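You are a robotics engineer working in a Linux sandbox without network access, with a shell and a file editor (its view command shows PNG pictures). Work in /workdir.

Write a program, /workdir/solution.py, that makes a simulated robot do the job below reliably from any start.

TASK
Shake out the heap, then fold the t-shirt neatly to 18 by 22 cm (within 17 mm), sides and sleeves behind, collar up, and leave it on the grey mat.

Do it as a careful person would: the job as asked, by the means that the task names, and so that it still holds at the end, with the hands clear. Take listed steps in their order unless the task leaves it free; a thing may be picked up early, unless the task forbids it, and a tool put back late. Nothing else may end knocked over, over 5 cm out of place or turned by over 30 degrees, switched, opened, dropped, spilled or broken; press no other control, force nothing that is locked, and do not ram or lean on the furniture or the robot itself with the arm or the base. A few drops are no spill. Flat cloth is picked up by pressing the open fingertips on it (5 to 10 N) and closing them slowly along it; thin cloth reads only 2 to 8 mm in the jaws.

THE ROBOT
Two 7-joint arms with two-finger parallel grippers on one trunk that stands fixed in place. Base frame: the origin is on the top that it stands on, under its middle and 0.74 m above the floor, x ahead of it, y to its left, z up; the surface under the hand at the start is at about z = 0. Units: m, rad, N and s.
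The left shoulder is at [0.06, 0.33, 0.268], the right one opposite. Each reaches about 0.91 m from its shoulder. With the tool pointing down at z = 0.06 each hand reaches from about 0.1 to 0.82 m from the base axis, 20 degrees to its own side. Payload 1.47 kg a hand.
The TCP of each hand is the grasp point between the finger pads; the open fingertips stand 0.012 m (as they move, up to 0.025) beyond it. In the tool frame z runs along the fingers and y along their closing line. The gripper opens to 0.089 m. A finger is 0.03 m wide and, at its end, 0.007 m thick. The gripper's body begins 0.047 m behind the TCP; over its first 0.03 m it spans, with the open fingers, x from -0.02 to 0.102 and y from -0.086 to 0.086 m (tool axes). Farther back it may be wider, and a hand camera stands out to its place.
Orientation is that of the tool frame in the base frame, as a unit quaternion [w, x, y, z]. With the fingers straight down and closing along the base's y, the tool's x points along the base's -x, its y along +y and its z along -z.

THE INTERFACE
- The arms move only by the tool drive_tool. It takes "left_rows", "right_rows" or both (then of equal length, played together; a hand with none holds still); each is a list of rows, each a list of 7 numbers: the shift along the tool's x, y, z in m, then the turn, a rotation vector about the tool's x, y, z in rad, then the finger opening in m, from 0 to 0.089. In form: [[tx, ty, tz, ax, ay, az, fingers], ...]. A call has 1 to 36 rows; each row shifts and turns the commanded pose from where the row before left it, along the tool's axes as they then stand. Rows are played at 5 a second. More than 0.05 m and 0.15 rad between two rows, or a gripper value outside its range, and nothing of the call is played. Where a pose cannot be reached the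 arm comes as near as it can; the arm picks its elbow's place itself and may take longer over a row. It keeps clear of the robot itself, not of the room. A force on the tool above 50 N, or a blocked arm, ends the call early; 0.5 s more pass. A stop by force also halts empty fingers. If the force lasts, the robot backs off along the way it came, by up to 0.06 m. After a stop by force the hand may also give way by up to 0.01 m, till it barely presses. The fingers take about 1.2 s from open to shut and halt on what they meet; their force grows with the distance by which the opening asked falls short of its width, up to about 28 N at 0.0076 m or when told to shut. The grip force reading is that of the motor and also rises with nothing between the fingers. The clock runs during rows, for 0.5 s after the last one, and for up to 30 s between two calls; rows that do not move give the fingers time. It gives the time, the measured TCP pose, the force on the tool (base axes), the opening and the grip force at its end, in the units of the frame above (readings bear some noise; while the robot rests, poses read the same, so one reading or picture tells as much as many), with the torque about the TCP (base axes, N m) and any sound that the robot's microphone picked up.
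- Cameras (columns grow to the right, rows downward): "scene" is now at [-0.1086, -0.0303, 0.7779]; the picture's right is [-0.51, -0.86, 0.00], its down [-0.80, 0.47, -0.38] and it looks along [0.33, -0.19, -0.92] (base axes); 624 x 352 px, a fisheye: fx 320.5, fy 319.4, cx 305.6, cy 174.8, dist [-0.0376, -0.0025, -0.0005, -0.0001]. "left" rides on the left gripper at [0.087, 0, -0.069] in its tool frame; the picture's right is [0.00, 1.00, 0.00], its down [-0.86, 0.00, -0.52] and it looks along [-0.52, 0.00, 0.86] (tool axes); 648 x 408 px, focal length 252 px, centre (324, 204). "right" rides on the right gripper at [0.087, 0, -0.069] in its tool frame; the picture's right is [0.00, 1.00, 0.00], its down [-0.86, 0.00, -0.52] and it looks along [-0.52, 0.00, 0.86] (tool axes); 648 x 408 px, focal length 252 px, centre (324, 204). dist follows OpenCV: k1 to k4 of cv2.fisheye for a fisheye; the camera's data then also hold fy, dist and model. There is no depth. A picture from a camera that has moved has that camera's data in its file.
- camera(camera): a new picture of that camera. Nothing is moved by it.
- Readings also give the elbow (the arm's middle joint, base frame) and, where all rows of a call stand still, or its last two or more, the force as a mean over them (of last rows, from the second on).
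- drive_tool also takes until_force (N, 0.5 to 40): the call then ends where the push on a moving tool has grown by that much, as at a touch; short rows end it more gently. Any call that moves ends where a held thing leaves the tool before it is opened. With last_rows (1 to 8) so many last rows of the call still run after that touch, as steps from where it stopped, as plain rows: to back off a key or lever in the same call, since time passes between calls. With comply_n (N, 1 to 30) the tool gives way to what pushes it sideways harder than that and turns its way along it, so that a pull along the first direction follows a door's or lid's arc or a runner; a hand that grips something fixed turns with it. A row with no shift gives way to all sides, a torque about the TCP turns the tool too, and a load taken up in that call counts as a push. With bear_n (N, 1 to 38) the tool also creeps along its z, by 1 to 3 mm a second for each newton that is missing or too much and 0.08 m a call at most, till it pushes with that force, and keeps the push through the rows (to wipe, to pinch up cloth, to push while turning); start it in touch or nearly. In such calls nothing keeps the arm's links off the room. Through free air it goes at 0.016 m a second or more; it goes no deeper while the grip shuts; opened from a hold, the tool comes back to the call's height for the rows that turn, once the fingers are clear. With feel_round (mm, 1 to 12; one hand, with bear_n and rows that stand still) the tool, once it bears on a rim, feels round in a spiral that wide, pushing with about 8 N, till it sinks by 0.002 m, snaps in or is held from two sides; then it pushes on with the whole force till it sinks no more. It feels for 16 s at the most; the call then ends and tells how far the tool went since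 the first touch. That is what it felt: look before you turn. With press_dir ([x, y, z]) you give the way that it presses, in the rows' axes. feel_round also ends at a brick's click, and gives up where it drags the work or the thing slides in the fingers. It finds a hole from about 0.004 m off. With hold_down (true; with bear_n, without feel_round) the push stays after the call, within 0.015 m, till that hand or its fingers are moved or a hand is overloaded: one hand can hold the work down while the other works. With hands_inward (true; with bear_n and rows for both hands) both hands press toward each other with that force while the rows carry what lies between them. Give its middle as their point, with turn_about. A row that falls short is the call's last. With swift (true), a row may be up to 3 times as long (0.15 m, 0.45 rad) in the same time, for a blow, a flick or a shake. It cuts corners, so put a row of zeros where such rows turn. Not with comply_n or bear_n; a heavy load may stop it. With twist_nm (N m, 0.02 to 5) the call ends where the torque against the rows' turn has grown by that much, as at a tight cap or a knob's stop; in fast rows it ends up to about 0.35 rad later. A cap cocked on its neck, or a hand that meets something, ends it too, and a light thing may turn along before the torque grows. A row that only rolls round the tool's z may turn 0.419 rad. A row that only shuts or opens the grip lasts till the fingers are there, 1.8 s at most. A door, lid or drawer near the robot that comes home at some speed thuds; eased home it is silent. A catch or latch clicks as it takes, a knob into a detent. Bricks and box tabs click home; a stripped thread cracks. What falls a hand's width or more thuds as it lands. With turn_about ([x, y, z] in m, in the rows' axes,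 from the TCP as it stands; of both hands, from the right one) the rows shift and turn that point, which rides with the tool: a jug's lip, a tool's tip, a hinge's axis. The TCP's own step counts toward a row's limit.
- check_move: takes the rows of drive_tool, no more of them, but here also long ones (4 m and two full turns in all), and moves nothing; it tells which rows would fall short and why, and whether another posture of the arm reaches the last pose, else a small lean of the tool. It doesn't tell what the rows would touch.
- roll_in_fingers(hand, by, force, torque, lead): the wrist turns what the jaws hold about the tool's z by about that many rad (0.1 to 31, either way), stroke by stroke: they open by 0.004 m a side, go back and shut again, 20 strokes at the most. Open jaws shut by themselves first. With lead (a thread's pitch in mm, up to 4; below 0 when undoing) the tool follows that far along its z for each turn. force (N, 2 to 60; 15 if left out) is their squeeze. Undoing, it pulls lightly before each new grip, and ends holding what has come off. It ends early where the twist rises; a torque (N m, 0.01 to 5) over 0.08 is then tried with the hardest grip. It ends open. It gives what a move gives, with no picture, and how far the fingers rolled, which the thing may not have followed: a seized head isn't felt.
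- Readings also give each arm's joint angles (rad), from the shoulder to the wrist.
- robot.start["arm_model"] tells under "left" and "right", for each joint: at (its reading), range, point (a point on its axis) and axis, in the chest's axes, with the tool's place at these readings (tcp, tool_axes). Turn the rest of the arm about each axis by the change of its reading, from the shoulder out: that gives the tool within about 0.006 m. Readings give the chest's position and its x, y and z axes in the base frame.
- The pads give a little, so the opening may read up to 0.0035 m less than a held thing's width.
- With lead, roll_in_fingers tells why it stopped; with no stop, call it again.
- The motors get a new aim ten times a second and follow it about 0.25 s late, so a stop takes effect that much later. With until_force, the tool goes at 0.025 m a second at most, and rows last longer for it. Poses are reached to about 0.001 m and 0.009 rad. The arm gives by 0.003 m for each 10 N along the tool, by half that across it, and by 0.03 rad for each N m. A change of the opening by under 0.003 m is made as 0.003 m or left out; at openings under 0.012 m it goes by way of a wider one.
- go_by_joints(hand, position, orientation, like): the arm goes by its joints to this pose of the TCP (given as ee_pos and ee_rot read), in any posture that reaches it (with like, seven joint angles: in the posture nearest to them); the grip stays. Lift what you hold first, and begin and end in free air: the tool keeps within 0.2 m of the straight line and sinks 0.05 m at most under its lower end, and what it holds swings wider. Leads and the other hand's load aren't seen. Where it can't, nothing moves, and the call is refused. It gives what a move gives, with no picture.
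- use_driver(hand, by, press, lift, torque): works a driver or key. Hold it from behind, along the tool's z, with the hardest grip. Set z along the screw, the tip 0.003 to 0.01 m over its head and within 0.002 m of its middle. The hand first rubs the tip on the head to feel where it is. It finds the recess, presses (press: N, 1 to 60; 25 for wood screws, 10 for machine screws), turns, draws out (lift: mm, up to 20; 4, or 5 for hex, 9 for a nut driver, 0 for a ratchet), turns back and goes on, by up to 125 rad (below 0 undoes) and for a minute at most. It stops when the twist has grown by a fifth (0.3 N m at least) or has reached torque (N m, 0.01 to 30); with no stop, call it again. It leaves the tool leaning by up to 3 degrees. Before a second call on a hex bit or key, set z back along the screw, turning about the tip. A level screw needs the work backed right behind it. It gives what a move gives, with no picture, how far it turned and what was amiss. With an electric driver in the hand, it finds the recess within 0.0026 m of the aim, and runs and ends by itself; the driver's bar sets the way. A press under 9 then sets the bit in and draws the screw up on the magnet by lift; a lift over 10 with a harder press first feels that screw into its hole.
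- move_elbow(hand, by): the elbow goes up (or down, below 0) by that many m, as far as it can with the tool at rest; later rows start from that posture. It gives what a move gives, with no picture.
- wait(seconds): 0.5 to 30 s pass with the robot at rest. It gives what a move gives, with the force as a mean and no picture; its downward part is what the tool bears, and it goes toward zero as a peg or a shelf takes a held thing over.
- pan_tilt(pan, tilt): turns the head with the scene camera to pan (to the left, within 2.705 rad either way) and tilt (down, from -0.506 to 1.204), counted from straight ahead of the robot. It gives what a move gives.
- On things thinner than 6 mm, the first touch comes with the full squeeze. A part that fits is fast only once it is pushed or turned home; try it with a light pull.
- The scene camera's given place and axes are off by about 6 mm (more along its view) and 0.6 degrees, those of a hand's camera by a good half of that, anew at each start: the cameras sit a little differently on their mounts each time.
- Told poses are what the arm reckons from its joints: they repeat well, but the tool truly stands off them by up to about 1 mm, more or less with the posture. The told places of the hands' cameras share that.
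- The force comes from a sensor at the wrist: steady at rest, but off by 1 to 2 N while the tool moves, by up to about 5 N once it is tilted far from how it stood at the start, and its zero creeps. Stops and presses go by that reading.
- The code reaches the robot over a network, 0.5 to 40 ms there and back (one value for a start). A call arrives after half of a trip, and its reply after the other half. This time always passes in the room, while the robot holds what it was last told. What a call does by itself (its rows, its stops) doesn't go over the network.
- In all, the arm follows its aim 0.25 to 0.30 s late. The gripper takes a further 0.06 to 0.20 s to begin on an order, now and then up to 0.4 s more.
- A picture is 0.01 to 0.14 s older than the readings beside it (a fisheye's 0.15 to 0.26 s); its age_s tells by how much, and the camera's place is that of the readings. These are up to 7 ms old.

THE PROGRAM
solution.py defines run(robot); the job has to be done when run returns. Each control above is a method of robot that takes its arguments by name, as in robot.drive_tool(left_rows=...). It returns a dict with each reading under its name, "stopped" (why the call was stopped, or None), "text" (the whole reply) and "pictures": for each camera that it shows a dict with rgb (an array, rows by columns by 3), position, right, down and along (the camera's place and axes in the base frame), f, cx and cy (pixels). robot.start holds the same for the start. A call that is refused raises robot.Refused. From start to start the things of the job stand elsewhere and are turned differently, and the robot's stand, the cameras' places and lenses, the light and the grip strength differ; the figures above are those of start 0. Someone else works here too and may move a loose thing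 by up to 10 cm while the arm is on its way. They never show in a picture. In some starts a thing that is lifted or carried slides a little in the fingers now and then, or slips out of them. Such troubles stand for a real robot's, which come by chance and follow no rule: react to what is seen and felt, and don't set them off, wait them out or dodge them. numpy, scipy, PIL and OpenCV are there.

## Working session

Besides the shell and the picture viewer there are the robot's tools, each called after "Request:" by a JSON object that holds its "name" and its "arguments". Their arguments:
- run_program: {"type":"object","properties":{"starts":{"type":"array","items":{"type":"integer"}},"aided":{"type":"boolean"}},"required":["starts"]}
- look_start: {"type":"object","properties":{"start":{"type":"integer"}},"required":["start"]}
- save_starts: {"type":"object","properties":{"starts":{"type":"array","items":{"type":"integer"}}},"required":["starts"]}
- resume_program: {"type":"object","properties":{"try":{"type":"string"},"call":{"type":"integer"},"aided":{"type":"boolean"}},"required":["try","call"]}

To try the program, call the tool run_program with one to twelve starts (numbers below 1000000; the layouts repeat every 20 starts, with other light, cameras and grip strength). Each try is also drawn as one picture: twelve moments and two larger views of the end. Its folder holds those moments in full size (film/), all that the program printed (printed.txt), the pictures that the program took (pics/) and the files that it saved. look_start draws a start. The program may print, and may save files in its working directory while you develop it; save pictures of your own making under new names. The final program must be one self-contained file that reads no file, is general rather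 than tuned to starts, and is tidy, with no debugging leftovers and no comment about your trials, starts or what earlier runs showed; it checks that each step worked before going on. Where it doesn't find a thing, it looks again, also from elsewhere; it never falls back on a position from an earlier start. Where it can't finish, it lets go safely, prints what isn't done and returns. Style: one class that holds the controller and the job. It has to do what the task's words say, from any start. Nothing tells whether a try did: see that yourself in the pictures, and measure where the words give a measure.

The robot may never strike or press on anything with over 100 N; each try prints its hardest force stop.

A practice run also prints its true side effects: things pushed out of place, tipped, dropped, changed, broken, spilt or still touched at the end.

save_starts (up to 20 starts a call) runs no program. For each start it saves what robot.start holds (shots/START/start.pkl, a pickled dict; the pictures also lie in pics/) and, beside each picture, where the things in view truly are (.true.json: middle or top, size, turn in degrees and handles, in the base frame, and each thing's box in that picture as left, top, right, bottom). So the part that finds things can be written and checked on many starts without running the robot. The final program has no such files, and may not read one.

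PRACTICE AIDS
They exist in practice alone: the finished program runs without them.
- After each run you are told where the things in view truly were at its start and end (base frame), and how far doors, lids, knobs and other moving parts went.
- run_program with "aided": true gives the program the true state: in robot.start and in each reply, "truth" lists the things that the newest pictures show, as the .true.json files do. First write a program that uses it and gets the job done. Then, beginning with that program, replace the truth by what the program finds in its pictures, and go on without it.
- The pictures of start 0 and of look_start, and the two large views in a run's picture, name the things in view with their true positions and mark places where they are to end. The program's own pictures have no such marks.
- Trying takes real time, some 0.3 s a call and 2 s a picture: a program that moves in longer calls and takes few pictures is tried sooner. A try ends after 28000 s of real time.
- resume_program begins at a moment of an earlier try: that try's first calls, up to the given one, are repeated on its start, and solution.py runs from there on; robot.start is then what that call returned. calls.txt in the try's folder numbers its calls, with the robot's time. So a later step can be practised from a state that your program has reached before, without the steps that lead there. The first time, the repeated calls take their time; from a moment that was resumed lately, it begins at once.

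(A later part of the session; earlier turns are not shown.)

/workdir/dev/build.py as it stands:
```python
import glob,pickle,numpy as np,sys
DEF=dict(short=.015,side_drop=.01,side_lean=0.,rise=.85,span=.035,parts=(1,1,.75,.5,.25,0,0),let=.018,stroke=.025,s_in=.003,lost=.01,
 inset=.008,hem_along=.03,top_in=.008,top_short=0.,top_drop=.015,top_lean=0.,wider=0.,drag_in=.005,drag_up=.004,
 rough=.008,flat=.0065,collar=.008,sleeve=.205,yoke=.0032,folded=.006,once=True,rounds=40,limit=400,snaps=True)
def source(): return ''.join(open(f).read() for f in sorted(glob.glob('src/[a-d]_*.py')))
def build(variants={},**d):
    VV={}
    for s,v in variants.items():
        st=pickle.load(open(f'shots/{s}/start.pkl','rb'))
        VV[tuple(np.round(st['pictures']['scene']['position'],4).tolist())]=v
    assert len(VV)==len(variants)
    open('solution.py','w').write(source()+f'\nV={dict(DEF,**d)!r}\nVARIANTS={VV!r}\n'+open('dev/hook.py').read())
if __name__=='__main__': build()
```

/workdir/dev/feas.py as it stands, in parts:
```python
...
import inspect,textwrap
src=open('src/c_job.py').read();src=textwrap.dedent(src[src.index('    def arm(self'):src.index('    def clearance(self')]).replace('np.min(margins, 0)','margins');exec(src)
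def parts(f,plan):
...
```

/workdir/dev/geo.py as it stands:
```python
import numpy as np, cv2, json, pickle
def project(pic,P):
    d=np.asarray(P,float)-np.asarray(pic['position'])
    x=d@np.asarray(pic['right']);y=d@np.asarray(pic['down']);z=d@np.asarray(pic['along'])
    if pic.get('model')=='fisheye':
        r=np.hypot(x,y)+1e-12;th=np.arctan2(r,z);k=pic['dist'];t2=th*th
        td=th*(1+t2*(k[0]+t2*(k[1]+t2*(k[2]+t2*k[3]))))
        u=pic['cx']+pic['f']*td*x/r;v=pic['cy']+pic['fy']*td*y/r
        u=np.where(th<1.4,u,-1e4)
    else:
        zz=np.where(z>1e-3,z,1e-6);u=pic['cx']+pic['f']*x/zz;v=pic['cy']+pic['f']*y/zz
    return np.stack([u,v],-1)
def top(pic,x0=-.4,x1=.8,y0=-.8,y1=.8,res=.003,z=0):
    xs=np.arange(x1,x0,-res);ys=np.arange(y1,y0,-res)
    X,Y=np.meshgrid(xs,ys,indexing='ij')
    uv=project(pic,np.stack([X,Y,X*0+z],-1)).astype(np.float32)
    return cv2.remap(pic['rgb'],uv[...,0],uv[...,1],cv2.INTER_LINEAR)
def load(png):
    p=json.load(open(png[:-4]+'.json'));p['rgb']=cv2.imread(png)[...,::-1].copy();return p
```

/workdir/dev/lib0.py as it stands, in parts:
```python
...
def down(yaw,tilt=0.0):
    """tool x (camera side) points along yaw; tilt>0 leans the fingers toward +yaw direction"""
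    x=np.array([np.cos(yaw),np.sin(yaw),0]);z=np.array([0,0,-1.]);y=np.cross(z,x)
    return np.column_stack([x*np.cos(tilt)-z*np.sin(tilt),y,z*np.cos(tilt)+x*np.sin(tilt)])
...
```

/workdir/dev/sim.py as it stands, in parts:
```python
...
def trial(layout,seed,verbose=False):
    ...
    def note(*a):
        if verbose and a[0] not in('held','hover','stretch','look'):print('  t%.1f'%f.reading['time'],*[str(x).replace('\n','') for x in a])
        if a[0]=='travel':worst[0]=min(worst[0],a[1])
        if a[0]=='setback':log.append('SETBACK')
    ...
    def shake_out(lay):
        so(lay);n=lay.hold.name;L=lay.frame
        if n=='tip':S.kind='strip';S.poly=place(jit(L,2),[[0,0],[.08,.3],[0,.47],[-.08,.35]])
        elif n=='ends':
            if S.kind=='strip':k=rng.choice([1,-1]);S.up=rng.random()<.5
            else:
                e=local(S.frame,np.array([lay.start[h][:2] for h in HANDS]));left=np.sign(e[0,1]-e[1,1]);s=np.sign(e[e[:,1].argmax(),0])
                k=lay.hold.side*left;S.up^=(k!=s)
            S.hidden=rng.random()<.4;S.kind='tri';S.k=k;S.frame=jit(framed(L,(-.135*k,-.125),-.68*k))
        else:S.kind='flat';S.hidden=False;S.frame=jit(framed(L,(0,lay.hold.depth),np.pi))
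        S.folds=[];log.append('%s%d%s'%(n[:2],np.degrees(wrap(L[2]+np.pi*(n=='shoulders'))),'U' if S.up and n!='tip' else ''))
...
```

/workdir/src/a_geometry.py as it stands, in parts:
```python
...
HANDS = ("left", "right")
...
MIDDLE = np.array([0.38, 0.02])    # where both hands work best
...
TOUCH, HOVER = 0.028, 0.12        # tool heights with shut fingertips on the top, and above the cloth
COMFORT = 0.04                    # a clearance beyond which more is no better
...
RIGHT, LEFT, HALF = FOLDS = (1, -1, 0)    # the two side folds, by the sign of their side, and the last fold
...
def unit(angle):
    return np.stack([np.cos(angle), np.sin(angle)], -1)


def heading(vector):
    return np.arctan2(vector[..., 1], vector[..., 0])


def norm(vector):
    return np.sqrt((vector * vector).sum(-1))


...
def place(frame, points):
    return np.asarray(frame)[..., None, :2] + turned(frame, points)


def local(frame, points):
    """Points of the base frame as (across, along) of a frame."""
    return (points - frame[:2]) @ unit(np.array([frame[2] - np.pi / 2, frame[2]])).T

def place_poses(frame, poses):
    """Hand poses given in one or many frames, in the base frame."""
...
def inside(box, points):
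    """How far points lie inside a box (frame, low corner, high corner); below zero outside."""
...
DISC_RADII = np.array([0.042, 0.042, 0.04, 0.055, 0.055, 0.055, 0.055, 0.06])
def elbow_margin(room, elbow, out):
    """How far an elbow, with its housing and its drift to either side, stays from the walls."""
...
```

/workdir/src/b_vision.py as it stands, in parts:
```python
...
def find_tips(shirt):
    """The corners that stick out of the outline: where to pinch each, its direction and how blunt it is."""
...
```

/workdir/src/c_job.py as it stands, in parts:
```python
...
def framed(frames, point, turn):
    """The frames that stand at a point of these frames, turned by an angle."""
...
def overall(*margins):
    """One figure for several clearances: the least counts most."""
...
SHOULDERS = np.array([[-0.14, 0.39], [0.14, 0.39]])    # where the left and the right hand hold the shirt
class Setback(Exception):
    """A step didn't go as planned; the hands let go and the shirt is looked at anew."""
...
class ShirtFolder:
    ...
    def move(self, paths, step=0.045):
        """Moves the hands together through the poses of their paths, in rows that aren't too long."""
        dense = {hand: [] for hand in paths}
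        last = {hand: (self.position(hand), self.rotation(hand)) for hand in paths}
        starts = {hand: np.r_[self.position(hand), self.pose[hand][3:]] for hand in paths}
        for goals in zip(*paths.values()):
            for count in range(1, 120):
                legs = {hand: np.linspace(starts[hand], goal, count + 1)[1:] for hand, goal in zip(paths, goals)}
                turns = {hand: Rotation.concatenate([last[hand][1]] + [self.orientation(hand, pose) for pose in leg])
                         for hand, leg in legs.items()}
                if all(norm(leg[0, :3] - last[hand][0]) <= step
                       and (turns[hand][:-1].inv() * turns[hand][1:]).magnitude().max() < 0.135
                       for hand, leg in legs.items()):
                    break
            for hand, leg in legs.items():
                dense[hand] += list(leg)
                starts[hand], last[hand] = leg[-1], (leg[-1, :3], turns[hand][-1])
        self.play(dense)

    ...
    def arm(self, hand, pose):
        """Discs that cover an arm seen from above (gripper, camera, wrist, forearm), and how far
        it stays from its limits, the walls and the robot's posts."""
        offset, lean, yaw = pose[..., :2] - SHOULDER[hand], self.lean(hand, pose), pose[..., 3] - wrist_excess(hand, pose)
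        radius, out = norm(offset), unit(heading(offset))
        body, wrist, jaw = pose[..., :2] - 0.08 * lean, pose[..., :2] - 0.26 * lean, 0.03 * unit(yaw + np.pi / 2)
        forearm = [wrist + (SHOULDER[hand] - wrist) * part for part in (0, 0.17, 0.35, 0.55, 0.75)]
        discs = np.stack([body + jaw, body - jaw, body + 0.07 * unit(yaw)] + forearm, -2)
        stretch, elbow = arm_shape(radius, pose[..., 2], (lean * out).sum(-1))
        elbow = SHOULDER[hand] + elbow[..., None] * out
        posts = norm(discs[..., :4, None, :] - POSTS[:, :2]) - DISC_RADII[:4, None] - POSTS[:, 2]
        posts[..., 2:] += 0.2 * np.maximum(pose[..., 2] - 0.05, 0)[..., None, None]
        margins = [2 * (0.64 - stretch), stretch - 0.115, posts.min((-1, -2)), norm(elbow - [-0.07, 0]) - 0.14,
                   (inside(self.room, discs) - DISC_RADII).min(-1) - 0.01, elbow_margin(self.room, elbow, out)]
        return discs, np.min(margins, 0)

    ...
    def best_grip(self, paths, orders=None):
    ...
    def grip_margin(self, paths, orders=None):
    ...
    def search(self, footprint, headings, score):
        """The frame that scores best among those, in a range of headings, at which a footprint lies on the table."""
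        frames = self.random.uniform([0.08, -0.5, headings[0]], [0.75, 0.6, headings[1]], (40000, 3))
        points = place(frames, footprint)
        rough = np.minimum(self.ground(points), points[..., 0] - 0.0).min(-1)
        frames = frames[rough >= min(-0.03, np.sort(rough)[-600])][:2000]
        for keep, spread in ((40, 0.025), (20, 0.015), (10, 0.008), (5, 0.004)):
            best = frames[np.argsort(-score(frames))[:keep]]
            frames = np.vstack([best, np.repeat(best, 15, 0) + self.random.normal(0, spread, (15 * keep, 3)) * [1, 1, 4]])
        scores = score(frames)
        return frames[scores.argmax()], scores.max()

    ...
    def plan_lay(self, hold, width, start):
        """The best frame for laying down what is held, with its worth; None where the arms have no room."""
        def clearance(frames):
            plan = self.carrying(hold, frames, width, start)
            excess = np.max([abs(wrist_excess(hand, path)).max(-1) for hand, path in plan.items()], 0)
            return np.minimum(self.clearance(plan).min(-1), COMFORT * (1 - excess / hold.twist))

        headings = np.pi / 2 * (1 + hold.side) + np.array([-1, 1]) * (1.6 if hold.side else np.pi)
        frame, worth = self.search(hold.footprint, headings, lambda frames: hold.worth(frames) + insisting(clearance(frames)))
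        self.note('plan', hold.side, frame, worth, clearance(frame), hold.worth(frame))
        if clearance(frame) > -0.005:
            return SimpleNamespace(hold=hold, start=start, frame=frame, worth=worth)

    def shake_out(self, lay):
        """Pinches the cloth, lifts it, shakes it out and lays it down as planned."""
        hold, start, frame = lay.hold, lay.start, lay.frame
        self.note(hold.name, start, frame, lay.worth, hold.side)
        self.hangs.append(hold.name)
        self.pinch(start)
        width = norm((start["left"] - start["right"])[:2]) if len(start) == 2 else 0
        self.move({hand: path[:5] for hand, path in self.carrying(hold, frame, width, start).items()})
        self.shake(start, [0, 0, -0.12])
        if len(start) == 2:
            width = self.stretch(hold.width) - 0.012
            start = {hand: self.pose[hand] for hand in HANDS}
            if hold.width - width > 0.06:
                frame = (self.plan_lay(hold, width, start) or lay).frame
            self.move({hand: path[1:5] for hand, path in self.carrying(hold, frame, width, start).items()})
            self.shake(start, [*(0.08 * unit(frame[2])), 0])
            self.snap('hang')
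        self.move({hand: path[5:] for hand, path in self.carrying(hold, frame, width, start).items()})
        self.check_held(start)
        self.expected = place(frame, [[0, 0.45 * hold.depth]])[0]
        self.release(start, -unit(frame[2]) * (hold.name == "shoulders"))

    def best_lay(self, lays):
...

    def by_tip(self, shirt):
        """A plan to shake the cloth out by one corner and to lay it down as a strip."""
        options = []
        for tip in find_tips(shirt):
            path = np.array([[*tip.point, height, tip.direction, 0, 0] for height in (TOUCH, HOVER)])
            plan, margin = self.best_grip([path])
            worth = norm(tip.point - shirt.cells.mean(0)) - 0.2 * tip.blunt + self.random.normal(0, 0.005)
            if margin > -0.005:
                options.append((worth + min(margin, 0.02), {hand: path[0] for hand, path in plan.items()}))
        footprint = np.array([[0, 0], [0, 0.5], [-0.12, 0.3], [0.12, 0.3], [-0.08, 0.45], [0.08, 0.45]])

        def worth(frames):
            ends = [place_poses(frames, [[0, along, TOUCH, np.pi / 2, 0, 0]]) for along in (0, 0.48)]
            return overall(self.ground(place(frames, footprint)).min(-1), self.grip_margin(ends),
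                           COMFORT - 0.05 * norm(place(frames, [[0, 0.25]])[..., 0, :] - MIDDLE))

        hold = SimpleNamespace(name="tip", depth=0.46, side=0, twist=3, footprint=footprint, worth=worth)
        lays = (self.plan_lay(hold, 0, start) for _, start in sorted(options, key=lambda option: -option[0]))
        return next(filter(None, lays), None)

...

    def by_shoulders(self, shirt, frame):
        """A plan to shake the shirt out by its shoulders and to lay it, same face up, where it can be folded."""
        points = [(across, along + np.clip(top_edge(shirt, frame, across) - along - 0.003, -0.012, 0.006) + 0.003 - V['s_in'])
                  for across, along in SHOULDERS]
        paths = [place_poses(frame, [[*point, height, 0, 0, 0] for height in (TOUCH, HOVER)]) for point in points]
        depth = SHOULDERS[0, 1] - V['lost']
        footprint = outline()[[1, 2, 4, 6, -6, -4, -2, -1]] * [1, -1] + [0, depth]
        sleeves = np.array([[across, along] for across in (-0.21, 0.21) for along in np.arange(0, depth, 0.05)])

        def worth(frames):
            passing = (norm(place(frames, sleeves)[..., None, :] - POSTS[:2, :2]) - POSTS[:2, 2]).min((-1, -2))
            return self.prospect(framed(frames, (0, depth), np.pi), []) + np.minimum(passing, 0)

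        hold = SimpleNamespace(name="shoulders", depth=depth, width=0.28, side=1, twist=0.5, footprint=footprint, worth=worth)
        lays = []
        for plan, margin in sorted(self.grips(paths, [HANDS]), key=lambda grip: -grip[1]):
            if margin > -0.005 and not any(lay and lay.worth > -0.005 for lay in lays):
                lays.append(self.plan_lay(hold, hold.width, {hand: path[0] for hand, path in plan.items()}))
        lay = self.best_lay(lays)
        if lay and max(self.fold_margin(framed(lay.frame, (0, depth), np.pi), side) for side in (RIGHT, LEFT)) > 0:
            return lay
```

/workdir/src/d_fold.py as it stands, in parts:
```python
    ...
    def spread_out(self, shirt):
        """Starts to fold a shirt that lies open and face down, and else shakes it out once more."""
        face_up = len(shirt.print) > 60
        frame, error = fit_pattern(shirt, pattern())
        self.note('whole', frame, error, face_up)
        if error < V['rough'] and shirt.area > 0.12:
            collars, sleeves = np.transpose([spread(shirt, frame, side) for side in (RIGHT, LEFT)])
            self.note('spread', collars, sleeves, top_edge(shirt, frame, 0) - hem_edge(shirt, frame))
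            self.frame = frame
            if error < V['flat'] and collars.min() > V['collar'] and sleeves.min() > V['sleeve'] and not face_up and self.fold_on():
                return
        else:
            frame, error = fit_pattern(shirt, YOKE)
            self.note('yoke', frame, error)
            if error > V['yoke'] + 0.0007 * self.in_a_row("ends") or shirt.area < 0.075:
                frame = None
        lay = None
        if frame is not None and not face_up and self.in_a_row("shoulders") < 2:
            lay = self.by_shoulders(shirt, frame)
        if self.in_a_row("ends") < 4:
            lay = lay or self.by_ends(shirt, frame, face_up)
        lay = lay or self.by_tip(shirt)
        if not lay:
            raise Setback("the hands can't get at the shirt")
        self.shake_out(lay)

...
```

```bash
cd /workdir && python3 - <<'E'
import re
p='src/c_job.py';s=open(p).read()
s=s.replace("""norm(elbow - [-0.07, 0]) - 0.14,
                   (inside(self.room, discs) - DISC_RADII).min(-1) - 0.01, elbow_margin(self.room, elbow, out)]""","""norm(elbow - [-0.07, 0]) - 0.14,
                   pose[..., 0] - 0.05, norm(discs[..., 4:, :]).min(-1) - 0.09,
                   (inside(self.room, discs) - DISC_RADII).min(-1) - 0.01, elbow_margin(self.room, elbow, out)]""")
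s=s.replace("""                       for hand, leg in legs.items()):
                    break
""","""                       for hand, leg in legs.items()):
                    break
            else:
                raise Setback("a wrist can't follow the way")
""")
s=s.replace("points[..., 0] - 0.0).min","points[..., 0] - 0.03).min")
open(p,'w').write(s)
E
cat dev/off.py; (timeout 550 python3 dev/sim.py 0,9 3,1 > /tmp/a.txt 2>&1 &) ; timeout 550 python3 dev/sim.py 4,2 0,3 ; sleep 20; cat /tmp/a.txt
```

```text
import sys,glob,json,time,pickle,os;sys.path.insert(0,'dev')
from geo import load
from build import DEF
V=dict(DEF)
exec(''.join(open(f).read() for f in sorted(glob.glob('src/[a-d]_*.py'))))
np.set_printoptions(precision=3,suppress=True,linewidth=170)
MATS={1:(.195,.02,-90),3:(.145,-.13,-90),11:(.195,.12,-90),4:(-.011,-.088,45),14:(.06,-.088,45),0:(.06,-.018,45),2:(.131,-.018,45),9:(.131,.053,45),5:(.202,.053,45)}
class Fake: start={}
def setup(s):
    f=ShirtFolder(Fake);f.note=lambda *a:print('   ',*a);x,y,a=MATS[s];fr=np.array([x,y,np.radians(a)+np.pi/2])
    B=lambda lo,hi:SimpleNamespace(frame=fr,low=np.array(lo),high=np.array(hi))
    f.mat=B([-.43,-.27],[.43,.27]);f.table=B([-.66,-.29],[.66,.56]);f.room=B([-.66,-.79],[1.16,.56])
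    f.set_room(f.mat,f.table,f.room)
    if a<0: f.clutter=(abs(GRID[...,0]-(x+.1))<.11)&(GRID[...,1]>y+.28)&(GRID[...,1]<y+.55);f.from_clutter=distance_from(f.clutter)
    return f
4 0 147s/12s travel 0.016 ti56 en-8 sh55 side1 drag(6,0,-12) side-1 half
4 3 262s/17s travel 0.016 ti54 en-8U en176 ti-142 en-8U en175 ti-141 en-8 sh55 side1 drag(9,-1,-17)
2 0 148s/15s travel 0.018 ti-148 en-13 sh49 side1 drag(10,0,-21) side-1 half
2 3 266s/21s travel 0.020 ti-151 en-14U en163 ti-147 en-14U en163 ti-148 en-13 sh49 side1 drag(10,-1,-19)
0 3 300s/11s travel 0.018 ti58 en-7U en174 ti55 en-7U en175 en175 ti64 en-7U en174 ti56
0 1 270s/20s travel 0.029 ti56 en-6U en174 ti63 en-7U en174 ti55 en-7 sh55 side1 drag(7,-2,-13)
9 3 301s/45s travel 0.019 ti55 en-7U en175 ti63 en-7U en175 ti56 en-7 en-7 en-7 en-6
```

```bash
cd /workdir && timeout 550 python3 dev/sim.py 0 3 v | cut -c1-230 | grep -v travel | head -40
```

```text
  t1.7 whole [0.269 0.013 1.033] 0.012441568076610565 False
  t1.7 yoke [0.269 0.012 1.033] 0.007117268163710833
  t1.7 plan 0 [ 0.23  -0.137  1.015] 0.03716572730871277 0.04 0.03716572730871277
  t1.7 tip {'left': array([0.522, 0.339, 0.028, 0.069, 0.   , 0.   ])} [ 0.23  -0.137  1.015] 0.03716572730871277 0
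  t25.7 whole [0.085 0.231 5.849] 0.011572776362299919 False
  t25.7 yoke [0.085 0.231 5.849] 0.004440091084688902
  t25.7 plan -1 [ 0.216  0.206 -0.133] 0.031783877058149404 0.04 0.031783877058149404
  t25.7 ends {'left': array([0.495, 0.22 , 0.028, 1.043, 0.   , 0.   ]), 'right': array([ 0.272, -0.162,  0.028,  1.043,  0.   ,  0.   ])} [ 0.216  0.206 -0.133] 0.031783877058149404 -1
  t53.2 whole [0.061 0.089 0.521] 0.007277890108525753 True
  t53.2 yoke [0.061 0.09  0.52 ] 0.0007154667982831597
  t53.2 plan 1.0 [0.412 0.113 3.053] -0.03382039115553667 0.005382245075223932 -0.02343506467810385
  t53.2 ends {'left': array([0.223, 0.451, 0.028, 1.412, 0.   , 0.   ]), 'right': array([ 0.145, -0.036,  0.028, -1.729,  0.   ,  0.   ])} [0.412 0.113 3.053] -0.03382039115553667 1.0
  t82.8 whole [ 0.527 -0.033  2.363] 0.0073405043222010136 False
  t82.8 yoke [ 0.528 -0.032  2.368] 0.0007477576145902276
  t82.8 plan 0 [ 0.205 -0.138  0.964] 0.0372369970885786 0.04 0.0372369970885786
  t82.8 tip {'left': array([0.463, 0.36 , 0.028, 0.921, 0.   , 0.   ])} [ 0.205 -0.138  0.964] 0.0372369970885786 0
  t109.0 whole [0.058 0.27  5.759] 0.011544196866452694 False
  t109.0 yoke [0.058 0.27  5.759] 0.004352280870079994
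  t109.0 plan -1 [ 0.219  0.21  -0.134] 0.03163962195486466 0.04 0.03163962195486466
  t109.0 ends {'left': array([0.466, 0.217, 0.028, 0.938, 0.   , 0.   ]), 'right': array([ 0.206, -0.139,  0.028,  0.938,  0.   ,  0.   ])} [ 0.219  0.21  -0.134] 0.03163962195486466 -1
  t136.5 whole [0.088 0.093 0.552] 0.007290641311556101 True
  t136.5 yoke [0.087 0.095 0.545] 0.0007706245523877442
  t136.5 plan 1.0 [0.409 0.118 3.064] -0.03141889197141154 0.004995462099119247 -0.02089484109674354
  t136.5 ends {'left': array([0.241, 0.461, 0.028, 1.437, 0.   , 0.   ]), 'right': array([ 0.175, -0.03 ,  0.028,  1.437,  0.   ,  0.   ])} [0.409 0.118 3.064] -0.03141889197141154 1.0
  t164.1 whole [ 0.528 -0.03   2.374] 0.007299946155399084 False
  t164.1 yoke [ 0.528 -0.03   2.375] 0.0006723577389493585
  t164.1 plan 1.0 [0.416 0.116 3.061] -0.03591382884275457 0.006030777458524761 -0.025723062080311995
  t164.1 ends {'left': array([0.459, 0.362, 0.028, 1.477, 0.   , 0.   ]), 'right': array([ 0.42 , -0.053,  0.028,  1.477,  0.   ,  0.   ])} [0.416 0.116 3.061] -0.03591382884275457 1.0
  t192.9 whole [ 0.546 -0.028  2.373] 0.007309598382562399 False
  t192.9 yoke [ 0.547 -0.028  2.375] 0.0006775083020329475
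  t192.9 plan 0 [ 0.262 -0.147  1.119] 0.03724455573924293 0.04 0.03724455573924293
  t192.9 tip {'left': array([0.479, 0.364, 0.028, 0.926, 0.   , 0.   ])} [ 0.262 -0.147  1.119] 0.03724455573924293 0
  t218.6 whole [0.077 0.239 5.875] 0.011590731330215931 False
  t218.6 yoke [0.077 0.239 5.875] 0.00449583912268281
  t218.6 plan -1 [ 0.215  0.206 -0.129] 0.03177997413428083 0.04 0.03177997413428083
  t218.6 ends {'left': array([0.485, 0.248, 0.028, 1.104, 0.   , 0.   ]), 'right': array([ 0.286, -0.148,  0.028,  1.104,  0.   ,  0.   ])} [ 0.215  0.206 -0.129] 0.03177997413428083 -1
  t246.1 whole [0.083 0.067 0.585] 0.0072746267542243 True
  t246.1 yoke [0.083 0.067 0.584] 0.000703957281075418
  t246.1 plan 1.0 [0.418 0.114 3.048] -0.03491278797011387 0.00958568342046498 -0.025788492996253364
  t246.1 ends {'left': array([0.221, 0.441, 0.028, 1.476, 0.   , 0.   ]), 'right': array([ 0.174, -0.052,  0.028,  1.476,  0.   ,  0.   ])} [0.418 0.114 3.048] -0.03491278797011387 1.0
```

```bash
cd /workdir && python3 - <<'E'
p='src/c_job.py';s=open(p).read()
a=s.index("    def by_tip(self, shirt):");b=s.index("    def by_shoulders(")
s=s[:a]+'''    def by_tip(self, shirt, left):
        """A plan to shake the cloth out by one corner and to lay it down as a strip.

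        Where it is known in which direction the corners for the left hand lie, they come to lie on the left."""
        options = []
        for tip in find_tips(shirt):
            path = np.array([[*tip.point, height, tip.direction, 0, 0] for height in (TOUCH, HOVER)])
            plan, margin = self.best_grip([path])
            outward = tip.point - shirt.cells.mean(0)
            worth = norm(outward) - 0.2 * tip.blunt + min(margin, 0.02) + self.random.normal(0, 0.005)
            headings = (-np.pi, np.pi) if left is None else np.array([0.55, 2.6]) - np.pi * left(tip.point)
            if margin > -0.005:
                options.append((worth, {hand: path[0] for hand, path in plan.items()}, headings))
        footprint = np.array([[0, 0], [0, 0.5], [-0.12, 0.3], [0.12, 0.3], [-0.08, 0.45], [0.08, 0.45]])

        def worth(frames):
            ends = [place_poses(frames, [[0, along, TOUCH, np.pi / 2, 0, 0]]) for along in (0, 0.48)]
            return overall(self.ground(place(frames, footprint)).min(-1), self.grip_margin(ends),
                           COMFORT - 0.05 * norm(place(frames, [[0, 0.25]])[..., 0, :] - MIDDLE))

        for _, start, headings in sorted(options, key=lambda option: -option[0]):
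            hold = SimpleNamespace(name="tip", depth=0.46, headings=headings, twist=3, footprint=footprint, worth=worth)
            lay = self.plan_lay(hold, 0, start)
            if lay:
                return lay

    def ends_hold(self, sleeve_sides):
        """The hold by a sleeve and the opposite hem corner; the sleeve comes to lie on one of these sides."""
        footprint = np.array([[-0.25, 0], [0.25, 0], [-0.12, 0.28], [0.12, 0.28]])
        shoulders = [[[*point, TOUCH, 0, 0, 0]] for point in SHOULDERS]

        def worth(frames):
            yokes = [framed(frames, (-0.135 * side, -0.125), -0.68 * side) for side in sleeve_sides]
            onward = [self.grip_margin([place_poses(yoke, path) for path in shoulders], [HANDS]) for yoke in yokes]
            ground = self.ground(place(frames, footprint))
            return overall(ground[..., :2].min(-1), 0.5 * ground[..., 2:].min(-1) + 0.01, np.mean(onward, 0),
                           COMFORT - 0.05 * norm(place(frames, [[0, 0.13]])[..., 0, :] - MIDDLE))

        return SimpleNamespace(name="ends", depth=0.3, width=0.52, side=LEFT, headings=(-1.6, 1.6), twist=3,
                               footprint=footprint, worth=worth)

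    def by_ends(self, shirt, frame, left):
        """A plan to shake the cloth out by its two farthest corners, which lays its shoulders open.

        Where the shirt's frame is known, the plan lays it face down."""
        pairs = []
        for a, b in itertools.permutations(find_tips(shirt), 2):
            line = a.point - b.point
            sleeve_sides = FOLDS[:2] if frame is None else [-np.sign(line @ unit(frame[2]))]
            if norm(line) > 0.37 and (frame is None or abs(line @ unit(frame[2])) > 0.2 and left(a.point) > left(b.point)):
                merit = norm(line) - 0.1 * (a.blunt + b.blunt) + self.random.normal(0, 0.004)
                pairs.append((merit, a.point, b.point, sleeve_sides))
        lays, needed = [], -np.inf
        for merit, a, b, sleeve_sides in sorted(pairs, key=lambda pair: -pair[0]):
            if merit < needed or len(lays) > 4:
                break
            paths = [np.array([[*point, height, heading(a - b), 0, 0] for height in (TOUCH, HOVER)]) for point in (a, b)]
            plan, margin = self.best_grip(paths, [HANDS])
            if margin > -0.005:
                hold = self.ends_hold(sleeve_sides)
                lays.append(self.plan_lay(hold, hold.width, {hand: path[0] for hand, path in plan.items()}))
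            if any(lays):
                needed = max(needed, merit - 0.02)
        return self.best_lay(lays)

'''+s[b:]
s=s.replace('''        headings = np.pi / 2 * (1 + hold.side) + np.array([-1, 1]) * (1.6 if hold.side else np.pi)
        frame, worth = self.search(hold.footprint, headings, lambda''','''        frame, worth = self.search(hold.footprint, hold.headings, lambda''')
s=s.replace("self.note('plan', hold.side,","self.note('plan', hold.name,").replace("self.note(hold.name, start, frame, lay.worth, hold.side)","self.note(hold.name, start, frame, lay.worth)")
s=s.replace('''width=0.28, side=1, twist=0.5, footprint=footprint, worth=worth)''','''width=0.28, side=RIGHT, headings=(1.55, 4.75), twist=0.5,
                               footprint=footprint, worth=worth)''')
s=s.replace("Where it is known in which direction the corners for the left hand lie, they come to lie on the left.","Where left tells which points are for the left hand, the strip's ends come to lie on their hands' sides.")
open(p,'w').write(s)
p='src/d_fold.py';s=open(p).read()
s=s.replace('''        lay = None
        if frame is not None and not face_up''','''        left = None if frame is None else lambda point: int((local(frame, point)[0] > 0) == face_up)
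        lay = None
        if frame is not None and not face_up''')
s=s.replace("self.by_ends(shirt, frame, face_up)","self.by_ends(shirt, frame, left)").replace("self.by_tip(shirt)","self.by_tip(shirt, left)")
open(p,'w').write(s)
p='dev/sim.py';s=open(p).read()
s=s.replace("""        if n=='tip':S.kind='strip';""","""        if n=='tip':
            if S.kind=='strip':S.tipside=rng.choice([1,-1]);S.tipsl=rng.choice([1,-1])
            else:
                e=local(S.frame,next(iter(lay.start.values()))[:2]);S.tipside=np.sign(e[0])*(-1 if S.up else 1);S.tipsl=1 if e[1]>.2 else -1
            S.kind='strip';""")
s=s.replace("""k=rng.choice([1,-1]);S.up=rng.random()<.5""","""
                tl=1 if norm(lay.start['left'][:2]-S.poly[0])<norm(lay.start['right'][:2]-S.poly[0]) else -1
                S.up=bool(tl*S.tipside>0);k=-tl*S.tipsl""")
s=s.replace("S.hidden=rng.random()<.4","S.hidden=rng.random()<.2")
open(p,'w').write(s)
E
(timeout 550 python3 dev/sim.py 0,9,1 3,1,2 > /tmp/a.txt 2>&1 &) ; timeout 550 python3 dev/sim.py 4,3,11 0,2,3 ; sleep 30; cat /tmp/a.txt
```

```text
4 0 221s/15s travel 0.026 ti57 en-8U ti-141 en-8 sh55 side1 drag(7,0,-13) side-1 drag(2,-1,-5) half
4 2 220s/14s travel 0.019 ti56 en-8U ti55 en-8 sh56 side1 drag(9,-1,-15) side-1 drag(3,0,-5) half
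4 3 219s/21s travel 0.024 ti54 en-8U sh56U en-8 sh55 side1 drag(6,-1,-12) side-1 drag(3,-1,-7) half
3 0 153s/7s travel -0.001 ti-127 en0 sh-17 side-1 side1 drag(-4,0,7) half
3 2 137s/6s travel -0.007 ti-139 en1 sh4 side-1 side1 half
3 3 144s/6s travel 0.009 ti-127 en0 sh5 side1 side-1 half
11 0 186s/8s travel 0.026 ti42 en-2U ti-23 en-2 sh-1 side-1 side1 half
11 2 186s/8s travel 0.026 ti36 en-2U ti37 en-2 sh1 side1 side-1 half
11 3 204s/10s travel -0.003 ti39 en-3U sh-10U en-17 sh-9 side-1 side1 half
0 3 244s/30s travel 0.025 ti56 en-7U en-7U ti55 en-6 sh55 side1 drag(9,-1,-16) side-1 drag(3,-1,-3) half
0 1 165s/16s travel 0.024 ti57 en-6 sh55 side1 drag(7,-1,-11) side-1 drag(3,0,-6) half
0 2 224s/19s travel 0.019 ti55 en-7U ti57 en-6 sh56 side1 drag(8,-1,-13) side-1 drag(3,0,-6) half
9 3 244s/30s travel 0.023 ti54 en-7U en-7U ti62 en-7 sh54 side1 drag(7,-1,-14) side-1 drag(4,0,-7) half
9 1 166s/17s travel 0.026 ti63 en-6 sh56 side1 drag(7,-1,-11) side-1 drag(3,0,-6) half
```

```bash
cd /workdir && python3 -c "
import sys;sys.path.insert(0,'dev')
from build import build; build({},limit=45)"
```

```text
(no output)
```

Request:
{"name": "run_program", "arguments": {"starts": [4,3], "aided": true}}

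```text
start 4: the program ran to its end; ended at 47 s after 26 calls; force stops 0; side effects: none; picture: runs/015_start4/film.png
truly, at the start (base frame, m): grey mat top [-0.011, -0.088, 0.0], turned 45.0 degrees; yellow t-shirt middle [0.323, 0.336, 0.032], its own corners (two of the hem, then the upper outer ends) [[0.264, 0.284, 0.001], [0.317, 0.334, 0.001], [0.422, 0.285, 0.001], [0.234, 0.364, 0.001]], the middle of its top edge [0.405, 0.367, 0.005], 21% lying open
truly, at the end (base frame, m): grey mat top [-0.011, -0.088, 0.0], turned 45.0 degrees; yellow t-shirt middle [0.326, 0.094, 0.013], its own corners (two of the hem, then the upper outer ends) [[0.396, 0.316, 0.009], [0.308, 0.154, 0.001], [0.21, -0.134, 0.007], [0.444, 0.233, 0.001]], the middle of its top edge [0.251, 0.094, 0.002], 37% lying open
t47.2 r197 p6 LIMIT t47.2 r197 p6 end

start 3: the program ran to its end; ended at 45 s after 21 calls; force stops 0; side effects: tee is still touched; picture: runs/015_start3/film.png
truly, at the start (base frame, m): grey mat top [0.145, -0.13, 0.0], turned -90.0 degrees; yellow t-shirt middle [0.197, -0.62, 0.032], its own corners (two of the hem, then the upper outer ends) [[0.181, -0.542, 0.001], [0.198, -0.613, 0.001], [0.103, -0.68, 0.001], [0.265, -0.556, 0.001]], the middle of its top edge [0.183, -0.706, 0.005], 21% lying open
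truly, at the end (base frame, m): grey mat top [0.145, -0.13, 0.0], turned -90.0 degrees; yellow t-shirt middle [0.298, -0.203, 0.249], its own corners (two of the hem, then the upper outer ends) [[0.259, -0.183, 0.035], [0.229, -0.244, 0.194], [0.318, -0.192, 0.5], [0.341, -0.21, 0.057]], the middle of its top edge [0.255, -0.261, 0.288], 11% lying open; tea towel middle [0.245, 0.283, 0.017], its own corners [[0.284, 0.411, 0.001], [0.256, 0.318, 0.001], [0.136, 0.191, 0.001], [0.349, 0.227, 0.001]], 30% lying open
t45.4 r169 p6 LIMIT t45.4 r169 p6 end
```

```bash
cd /workdir && cut -c1-260 runs/015_start4/log.txt; cut -c1-260 runs/015_start3/log.txt; cat runs/015_start3/calls.txt | cut -c1-150
```

```text
t0.0 r0 p0 V None
t13.1 r23 p3 travel 0.1185 0.0180
t17.1 r29 p4 map namespace(frame=array([0.18 , 0.   , 0.794]), low=array([-0.346, -0.62 ]), high=array([0.196, 0.234])) namespace(frame=array([0.18 , 0.   , 0.794]), low=array([-0.624, -0.858]), high=array([0.21 , 0.466])) namespace(frame=array([0.18 , 0.   , 
t17.1 r29 p4 travel 0.1226 0.0180
t19.8 r34 p5 look [0.33  0.343] 0.0280 0 True TRUTH {'centre': [0.323, 0.336, 0.032], 'corners': [[0.43, 0.359, 0.002], [0.208, 0.373, 0.004], [0.213, 0.315, 0.004], [0.433, 0.269, 0.009]], 'top_z': 0.112, 'own_corners': [[0.264, 0.284, 0.001], [0.317, 0.334, 
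t19.8 r34 p5 whole [0.382 0.692 4.544] 0.0126 False
t19.8 r34 p5 yoke [0.381 0.692 4.545] 0.0077
t19.8 r35 p5 plan tip [ 0.212 -0.138  1.013] 0.0369 0.0400 0.0369
t19.8 r35 p5 tip {'left': array([ 0.429,  0.288,  0.028, -0.929,  0.   ,  0.   ])} [ 0.212 -0.138  1.013] 0.0369
t19.8 r35 p5 travel 0.1096 0.0180
t23.0 r41 p6 hover left [-0.004 -0.006] 0.0117 0.0555
t27.6 r69 p6 held [('l', 0.0032, array([0.427, 0.281, 0.028]), [0.3, 0.7, 6.6])]
t34.1 r120 p6 held [('l', 0.0032, array([0.322, 0.038, 0.571]), [0.3, 0.1, -0.4])]
t40.9 r173 p6 held [('l', 0.0032, array([ 0.211, -0.137,  0.032]), [0.3, 0.6, 0.9])]
t43.1 r191 p6 travel 0.0525 0.0180
t47.2 r197 p6 LIMIT
t47.2 r197 p6 end
t0.0 r0 p0 V None
t13.0 r24 p3 travel 0.0167 0.0147
t15.8 r28 p4 map namespace(frame=array([0.18 , 0.   , 0.009]), low=array([-0.317, -0.306]), high=array([0.544, 0.238])) namespace(frame=array([0.18 , 0.   , 0.009]), low=array([-0.556, -0.326]), high=array([0.78 , 0.526])) namespace(frame=array([0.18 , 0.   , 
t15.8 r28 p4 travel 0.0159 0.0147
t18.4 r34 p5 look [ 0.187 -0.619] 0.0301 0 True TRUTH {'centre': [0.197, -0.62, 0.032], 'corners': [[0.174, -0.723, 0.002], [0.285, -0.537, 0.004], [0.234, -0.513, 0.004], [0.085, -0.682, 0.009]], 'top_z': 0.112, 'own_corners': [[0.181, -0.542, 0.001], [0.198,
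t18.4 r34 p5 whole [ 0.505 -0.769  2.865] 0.0126 False
t18.4 r34 p5 yoke [ 0.505 -0.769  2.865] 0.0075
t18.4 r34 p5 plan tip [ 0.291 -0.24   1.108] 0.0278 0.0060 0.0380
t18.4 r34 p5 tip {'right': array([ 0.098, -0.686,  0.028, -2.947,  0.   ,  0.   ])} [ 0.291 -0.24   1.108] 0.0278
t18.4 r34 p5 travel 0.0159 0.0157
t29.1 r48 p6 hover right [0.002 0.006] 0.0184 0.0551
t35.6 r90 p6 held [('r', 0.0031, array([ 0.101, -0.682,  0.028]), [0.4, -0.5, 5.8])]
t45.4 r169 p6 LIMIT
t45.4 r169 p6 end
1 3.5 s go_by_joints
2 6.8 s go_by_joints
3 8.6 s pan_tilt
4 8.6 s camera
5 11.2 s pan_tilt
6 11.2 s camera
7 13.0 s pan_tilt
8 13.0 s camera
9 15.8 s drive_tool
10 15.8 s camera
11 18.4 s drive_tool
12 18.4 s camera
13 22.0 s drive_tool
14 25.9 s drive_tool
15 29.1 s drive_tool
16 29.1 s camera
17 30.3 s drive_tool
18 35.6 s drive_tool
19 39.9 s drive_tool
20 42.3 s drive_tool
21 45.4 s drive_tool
```

```bash
cd /workdir && python3 -c "
import sys;sys.path.insert(0,'dev')
from build import build
L=dict(side_lean=.4,top_lean=.4)
build({1:L,9:L,12:L,11:dict(stroke=0.),2:dict(stroke=0.),19:dict(short=.025,side_drop=.02),5:dict(short=.005)},limit=400,once=False)"
```

```text
(no output)
```

Request:
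{"name": "run_program", "arguments": {"starts": [4,14,0,2,9,5,3,1,11,7,12,19], "aided": true}}

```text
start 4: the program ran to its end; ended at 404 s after 197 calls; force stops 0; side effects: none; picture: runs/016_start4/film.png
truly, at the start (base frame, m): grey mat top [-0.011, -0.088, 0.0], turned 45.0 degrees; yellow t-shirt middle [0.323, 0.336, 0.032], its own corners (two of the hem, then the upper outer ends) [[0.264, 0.284, 0.001], [0.317, 0.334, 0.001], [0.422, 0.285, 0.001], [0.234, 0.364, 0.001]], the middle of its top edge [0.405, 0.367, 0.005], 21% lying open
truly, at the end (base frame, m): grey mat top [-0.011, -0.088, 0.0], turned 45.0 degrees; yellow t-shirt middle [0.33, 0.156, 0.004], its own corners (two of the hem, then the upper outer ends) [[0.344, -0.12, 0.003], [0.092, 0.055, 0.007], [0.258, 0.316, 0.025], [0.579, 0.119, 0.005]], the middle of its top edge [0.436, 0.322, 0.002], 94% lying open
Starting over: the left hand fell short
Starting over: the left hand holds no cloth
Starting over: the left hand fell short
t403.6 r3062 p37 LIMIT t403.6 r3062 p37 end

start 14: the program ran to its end; ended at 409 s after 188 calls; force stops 0; side effects: tee is still touched; picture: runs/016_start14/film.png
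truly, at the start (base frame, m): grey mat top [0.06, -0.088, 0.0], turned 45.0 degrees; yellow t-shirt middle [0.303, 0.33, 0.032], its own corners (two of the hem, then the upper outer ends) [[0.28, 0.254, 0.001], [0.299, 0.324, 0.001], [0.414, 0.339, 0.001], [0.212, 0.306, 0.001]], the middle of its top edge [0.356, 0.399, 0.005], 20% lying open
truly, at the end (base frame, m): grey mat top [0.06, -0.088, 0.0], turned 45.0 degrees; yellow t-shirt middle [0.352, 0.142, 0.003], its own corners (two of the hem, then the upper outer ends) [[0.339, -0.127, 0.005], [0.098, 0.053, 0.01], [0.228, 0.373, 0.018], [0.585, 0.093, 0.013]], the middle of its top edge [0.46, 0.299, 0.002], 95% lying open
Starting over: the left hand fell short
Starting over: the left hand fell short
t408.6 r3064 p37 LIMIT t408.6 r3064 p37 end

start 0: the program ran to its end; ended at 403 s after 227 calls; force stops 0; side effects: tee is still touched; picture: runs/016_start0/film.png
truly, at the start (base frame, m): yellow t-shirt middle [0.405, 0.359, 0.032], its own corners (two of the hem, then the upper outer ends) [[0.363, 0.291, 0.001], [0.399, 0.355, 0.001], [0.514, 0.34, 0.001], [0.311, 0.359, 0.001]], the middle of its top edge [0.473, 0.413, 0.005], 20% lying open
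truly, at the end (base frame, m): yellow t-shirt middle [0.398, 0.076, 0.007], its own corners (two of the hem, then the upper outer ends) [[0.232, -0.067, 0.019], [0.181, 0.015, 0.018], [0.506, 0.111, 0.012], [0.454, 0.119, 0.004]], the middle of its top edge [0.56, 0.183, 0.002], 51% lying open
Starting over: the left hand fell short
Starting over: the left hand fell short
t403.2 r3169 p53 LIMIT t403.2 r3169 p53 end

start 2: the program ran to its end; ended at 401 s after 209 calls; force stops 0; side effects: tee is still touched; picture: runs/016_start2/film.png
truly, at the start (base frame, m): grey mat top [0.131, -0.018, 0.0], turned 45.0 degrees; yellow t-shirt middle [0.364, 0.407, 0.032], its own corners (two of the hem, then the upper outer ends) [[0.307, 0.352, 0.001], [0.358, 0.404, 0.001], [0.465, 0.36, 0.001], [0.274, 0.43, 0.001]], the middle of its top edge [0.444, 0.441, 0.005], 21% lying open
truly, at the end (base frame, m): grey mat top [0.131, -0.018, 0.0], turned 45.0 degrees; yellow t-shirt middle [0.267, 0.131, 0.006], its own corners (two of the hem, then the upper outer ends) [[0.105, -0.11, 0.008], [0.356, -0.041, 0.002], [0.436, 0.262, 0.01], [0.35, 0.072, 0.008]], the middle of its top edge [0.295, 0.322, 0.002], 60% lying open; tea towel middle [-0.232, -0.239, 0.017], its own corners [[-0.35, -0.302, 0.001], [-0.264, -0.256, 0.001], [-0.09, -0.251, 0.001], [-0.266, -0.126, 0.001]], 30% lying open
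Folding anew: 
t401.4 r3567 p59 LIMIT t401.4 r3567 p59 end

start 9: the program ran to its end; ended at 403 s after 205 calls; force stops 0; side effects: none; picture: runs/016_start9/film.png
truly, at the start (base frame, m): grey mat top [0.131, 0.053, 0.0], turned 45.0 degrees; yellow t-shirt middle [0.37, 0.47, 0.032], its own corners (two of the hem, then the upper outer ends) [[0.324, 0.405, 0.001], [0.364, 0.466, 0.001], [0.478, 0.444, 0.001], [0.276, 0.476, 0.001]], the middle of its top edge [0.442, 0.52, 0.005], 21% lying open
truly, at the end (base frame, m): grey mat top [0.131, 0.053, 0.0], turned 45.0 degrees; yellow t-shirt middle [0.369, 0.115, 0.005], its own corners (two of the hem, then the upper outer ends) [[0.245, -0.075, 0.016], [0.118, 0.053, 0.009], [0.295, 0.34, 0.006], [0.457, 0.186, 0.02]], the middle of its top edge [0.524, 0.233, 0.002], 78% lying open
Starting over: the left hand fell short
Starting over: the left hand fell short
t402.9 r2965 p44 LIMIT t402.9 r2965 p44 end

start 5: the program ran to its end; ended at 404 s after 186 calls; force stops 0; side effects: none; picture: runs/016_start5/film.png
truly, at the start (base frame, m): grey mat top [0.202, 0.053, 0.0], turned 45.0 degrees; yellow t-shirt middle [0.478, 0.517, 0.032], its own corners (two of the hem, then the upper outer ends) [[0.407, 0.482, 0.001], [0.471, 0.517, 0.001], [0.56, 0.442, 0.001], [0.4, 0.568, 0.001]], the middle of its top edge [0.565, 0.525, 0.005], 20% lying open
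truly, at the end (base frame, m): grey mat top [0.202, 0.053, 0.0], turned 45.0 degrees; yellow t-shirt middle [0.283, 0.111, 0.007], its own corners (two of the hem, then the upper outer ends) [[0.106, -0.088, 0.017], [0.357, 0.042, 0.014], [0.295, 0.382, 0.014], [0.421, -0.059, 0.011]], the middle of its top edge [0.41, 0.203, 0.002], 61% lying open
Starting over: stopped in row 16 (right hand): the held thing left the tool; the commanded pose is now the measured one
Starting over: the right hand holds no cloth
While letting go: stopped in row 3 (left hand): the arm was blocked (forearm on something outside); the commanded pose is now the measured one
Starting over: stopped in row 3 (left hand): the arm was blocked (forearm on something outside); the commanded pose is now the measured one
t403.7 r3288 p38 LIMIT t403.7 r3288 p38 end

start 3: the program ran to its end; ended at 403 s after 228 calls; force stops 0; side effects: tee is still touched; picture: runs/016_start3/film.png
truly, at the start (base frame, m): grey mat top [0.145, -0.13, 0.0], turned -90.0 degrees; yellow t-shirt middle [0.197, -0.62, 0.032], its own corners (two of the hem, then the upper outer ends) [[0.181, -0.542, 0.001], [0.198, -0.613, 0.001], [0.103, -0.68, 0.001], [0.265, -0.556, 0.001]], the middle of its top edge [0.183, -0.706, 0.005], 21% lying open
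truly, at the end (base frame, m): grey mat top [0.145, -0.13, 0.0], turned -90.0 degrees; yellow t-shirt middle [0.44, -0.125, 0.152], its own corners (two of the hem, then the upper outer ends) [[0.412, -0.186, 0.089], [0.509, -0.373, 0.267], [0.524, -0.214, 0.007], [0.374, 0.145, 0.253]], the middle of its top edge [0.394, -0.003, 0.029], 19% lying open; tea towel middle [0.245, 0.283, 0.017], its own corners [[0.284, 0.411, 0.001], [0.256, 0.318, 0.001], [0.136, 0.191, 0.001], [0.349, 0.227, 0.001]], 30% lying open
t403.1 r3438 p52 LIMIT t403.1 r3438 p52 end

start 1: the program ran to its end; ended at 402 s after 190 calls; force stops 0; side effects: tee is still touched; picture: runs/016_start1/film.png
truly, at the start (base frame, m): grey mat top [0.195, 0.02, 0.0], turned -90.0 degrees; yellow t-shirt middle [0.336, -0.485, 0.032], its own corners (two of the hem, then the upper outer ends) [[0.345, -0.406, 0.001], [0.339, -0.479, 0.001], [0.228, -0.513, 0.001], [0.421, -0.446, 0.001]], the middle of its top edge [0.295, -0.563, 0.005], 20% lying open
truly, at the end (base frame, m): grey mat top [0.195, 0.02, 0.0], turned -90.0 degrees; yellow t-shirt middle [0.286, -0.037, 0.017], its own corners (two of the hem, then the upper outer ends) [[0.441, 0.042, 0.012], [0.385, 0.069, 0.002], [0.383, 0.038, 0.031], [0.296, -0.011, 0.001]], the middle of its top edge [0.274, -0.102, 0.025], 28% lying open; tea towel middle [0.296, 0.433, 0.017], its own corners [[0.334, 0.561, 0.001], [0.306, 0.468, 0.001], [0.186, 0.341, 0.001], [0.399, 0.377, 0.001]], 30% lying open
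Starting over: stopped in row 3 (right hand): the held thing left the tool; the commanded pose is now the measured one
t401.9 r3608 p39 LIMIT t401.9 r3608 p39 end

start 11: the program ran to its end; ended at 405 s after 197 calls; force stops 0; side effects: tee is still touched; picture: runs/016_start11/film.png
truly, at the start (base frame, m): grey mat top [0.195, 0.12, 0.0], turned -90.0 degrees; yellow t-shirt middle [0.312, -0.377, 0.032], its own corners (two of the hem, then the upper outer ends) [[0.32, -0.298, 0.001], [0.315, -0.371, 0.001], [0.205, -0.407, 0.001], [0.396, -0.336, 0.001]], the middle of its top edge [0.273, -0.455, 0.005], 21% lying open
truly, at the end (base frame, m): grey mat top [0.195, 0.12, 0.0], turned -90.0 degrees; yellow t-shirt middle [0.429, 0.04, 0.005], its own corners (two of the hem, then the upper outer ends) [[0.232, -0.158, 0.008], [0.193, 0.154, 0.01], [0.514, 0.285, 0.011], [0.506, -0.076, 0.021]], the middle of its top edge [0.608, 0.071, 0.002], 88% lying open; tea towel middle [0.295, 0.533, 0.017], its own corners [[0.334, 0.661, 0.001], [0.306, 0.568, 0.001], [0.186, 0.441, 0.001], [0.399, 0.477, 0.001]], 30% lying open
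t404.8 r3762 p45 LIMIT t404.8 r3762 p45 end

start 7: the program ran to its end; ended at 402 s after 199 calls; force stops 0; side effects: tee is still touched; picture: runs/016_start7/film.png
truly, at the start (base frame, m): grey mat top [0.195, 0.02, 0.0], turned -90.0 degrees; yellow t-shirt middle [0.333, -0.463, 0.032], its own corners (two of the hem, then the upper outer ends) [[0.347, -0.384, 0.001], [0.337, -0.457, 0.001], [0.224, -0.485, 0.001], [0.42, -0.429, 0.001]], the middle of its top edge [0.289, -0.538, 0.005], 21% lying open
truly, at the end (base frame, m): grey mat top [0.195, 0.02, 0.0], turned -90.0 degrees; yellow t-shirt middle [0.451, 0.127, 0.019], its own corners (two of the hem, then the upper outer ends) [[0.302, 0.07, 0.02], [0.373, 0.115, 0.043], [0.452, 0.102, 0.011], [0.409, 0.047, 0.001]], the middle of its top edge [0.394, 0.119, 0.053], 27% lying open; tea towel middle [0.296, 0.433, 0.017], its own corners [[0.334, 0.561, 0.001], [0.306, 0.468, 0.001], [0.186, 0.341, 0.001], [0.399, 0.377, 0.001]], 30% lying open
Folding anew: 
t402.1 r3249 p52 LIMIT t402.1 r3249 p52 end

start 12: the program ran to its end; ended at 404 s after 210 calls; force stops 0; side effects: tee is still touched; picture: runs/016_start12/film.png
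truly, at the start (base frame, m): grey mat top [0.195, 0.12, 0.0], turned -90.0 degrees; yellow t-shirt middle [0.339, -0.371, 0.032], its own corners (two of the hem, then the upper outer ends) [[0.337, -0.291, 0.001], [0.342, -0.364, 0.001], [0.237, -0.414, 0.001], [0.417, -0.319, 0.001]], the middle of its top edge [0.311, -0.453, 0.005], 20% lying open
truly, at the end (base frame, m): grey mat top [0.195, 0.12, 0.0], turned -90.0 degrees; yellow t-shirt middle [0.406, -0.112, 0.005], its own corners (two of the hem, then the upper outer ends) [[0.157, -0.172, 0.002], [0.211, 0.005, 0.02], [0.489, -0.132, 0.008], [0.439, -0.255, 0.012]], the middle of its top edge [0.604, -0.142, 0.002], 73% lying open
Starting over: stopped in row 5 (right hand): the held thing left the tool; the commanded pose is now the measured one
Starting over: the left hand holds no cloth
t403.7 r3548 p50 LIMIT t403.7 r3548 p50 end

start 19: the program ran to its end; ended at 400 s after 212 calls; force stops 0; side effects: none; picture: runs/016_start19/film.png
truly, at the start (base frame, m): grey mat top [0.195, 0.02, 0.0], turned -90.0 degrees; yellow t-shirt middle [0.349, -0.516, 0.032], its own corners (two of the hem, then the upper outer ends) [[0.365, -0.438, 0.001], [0.353, -0.51, 0.001], [0.239, -0.535, 0.001], [0.437, -0.484, 0.001]], the middle of its top edge [0.303, -0.59, 0.005], 21% lying open
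truly, at the end (base frame, m): grey mat top [0.195, 0.02, 0.0], turned -90.0 degrees; yellow t-shirt middle [0.419, -0.017, 0.007], its own corners (two of the hem, then the upper outer ends) [[0.19, -0.054, 0.018], [0.204, 0.002, 0.017], [0.532, -0.073, 0.015], [0.517, 0.032, 0.019]], the middle of its top edge [0.612, 0.002, 0.003], 50% lying open
Starting over: the right hand holds no cloth
Starting over: the right hand holds no cloth
t400.4 r3164 p55 LIMIT t400.4 r3164 p55 end
```

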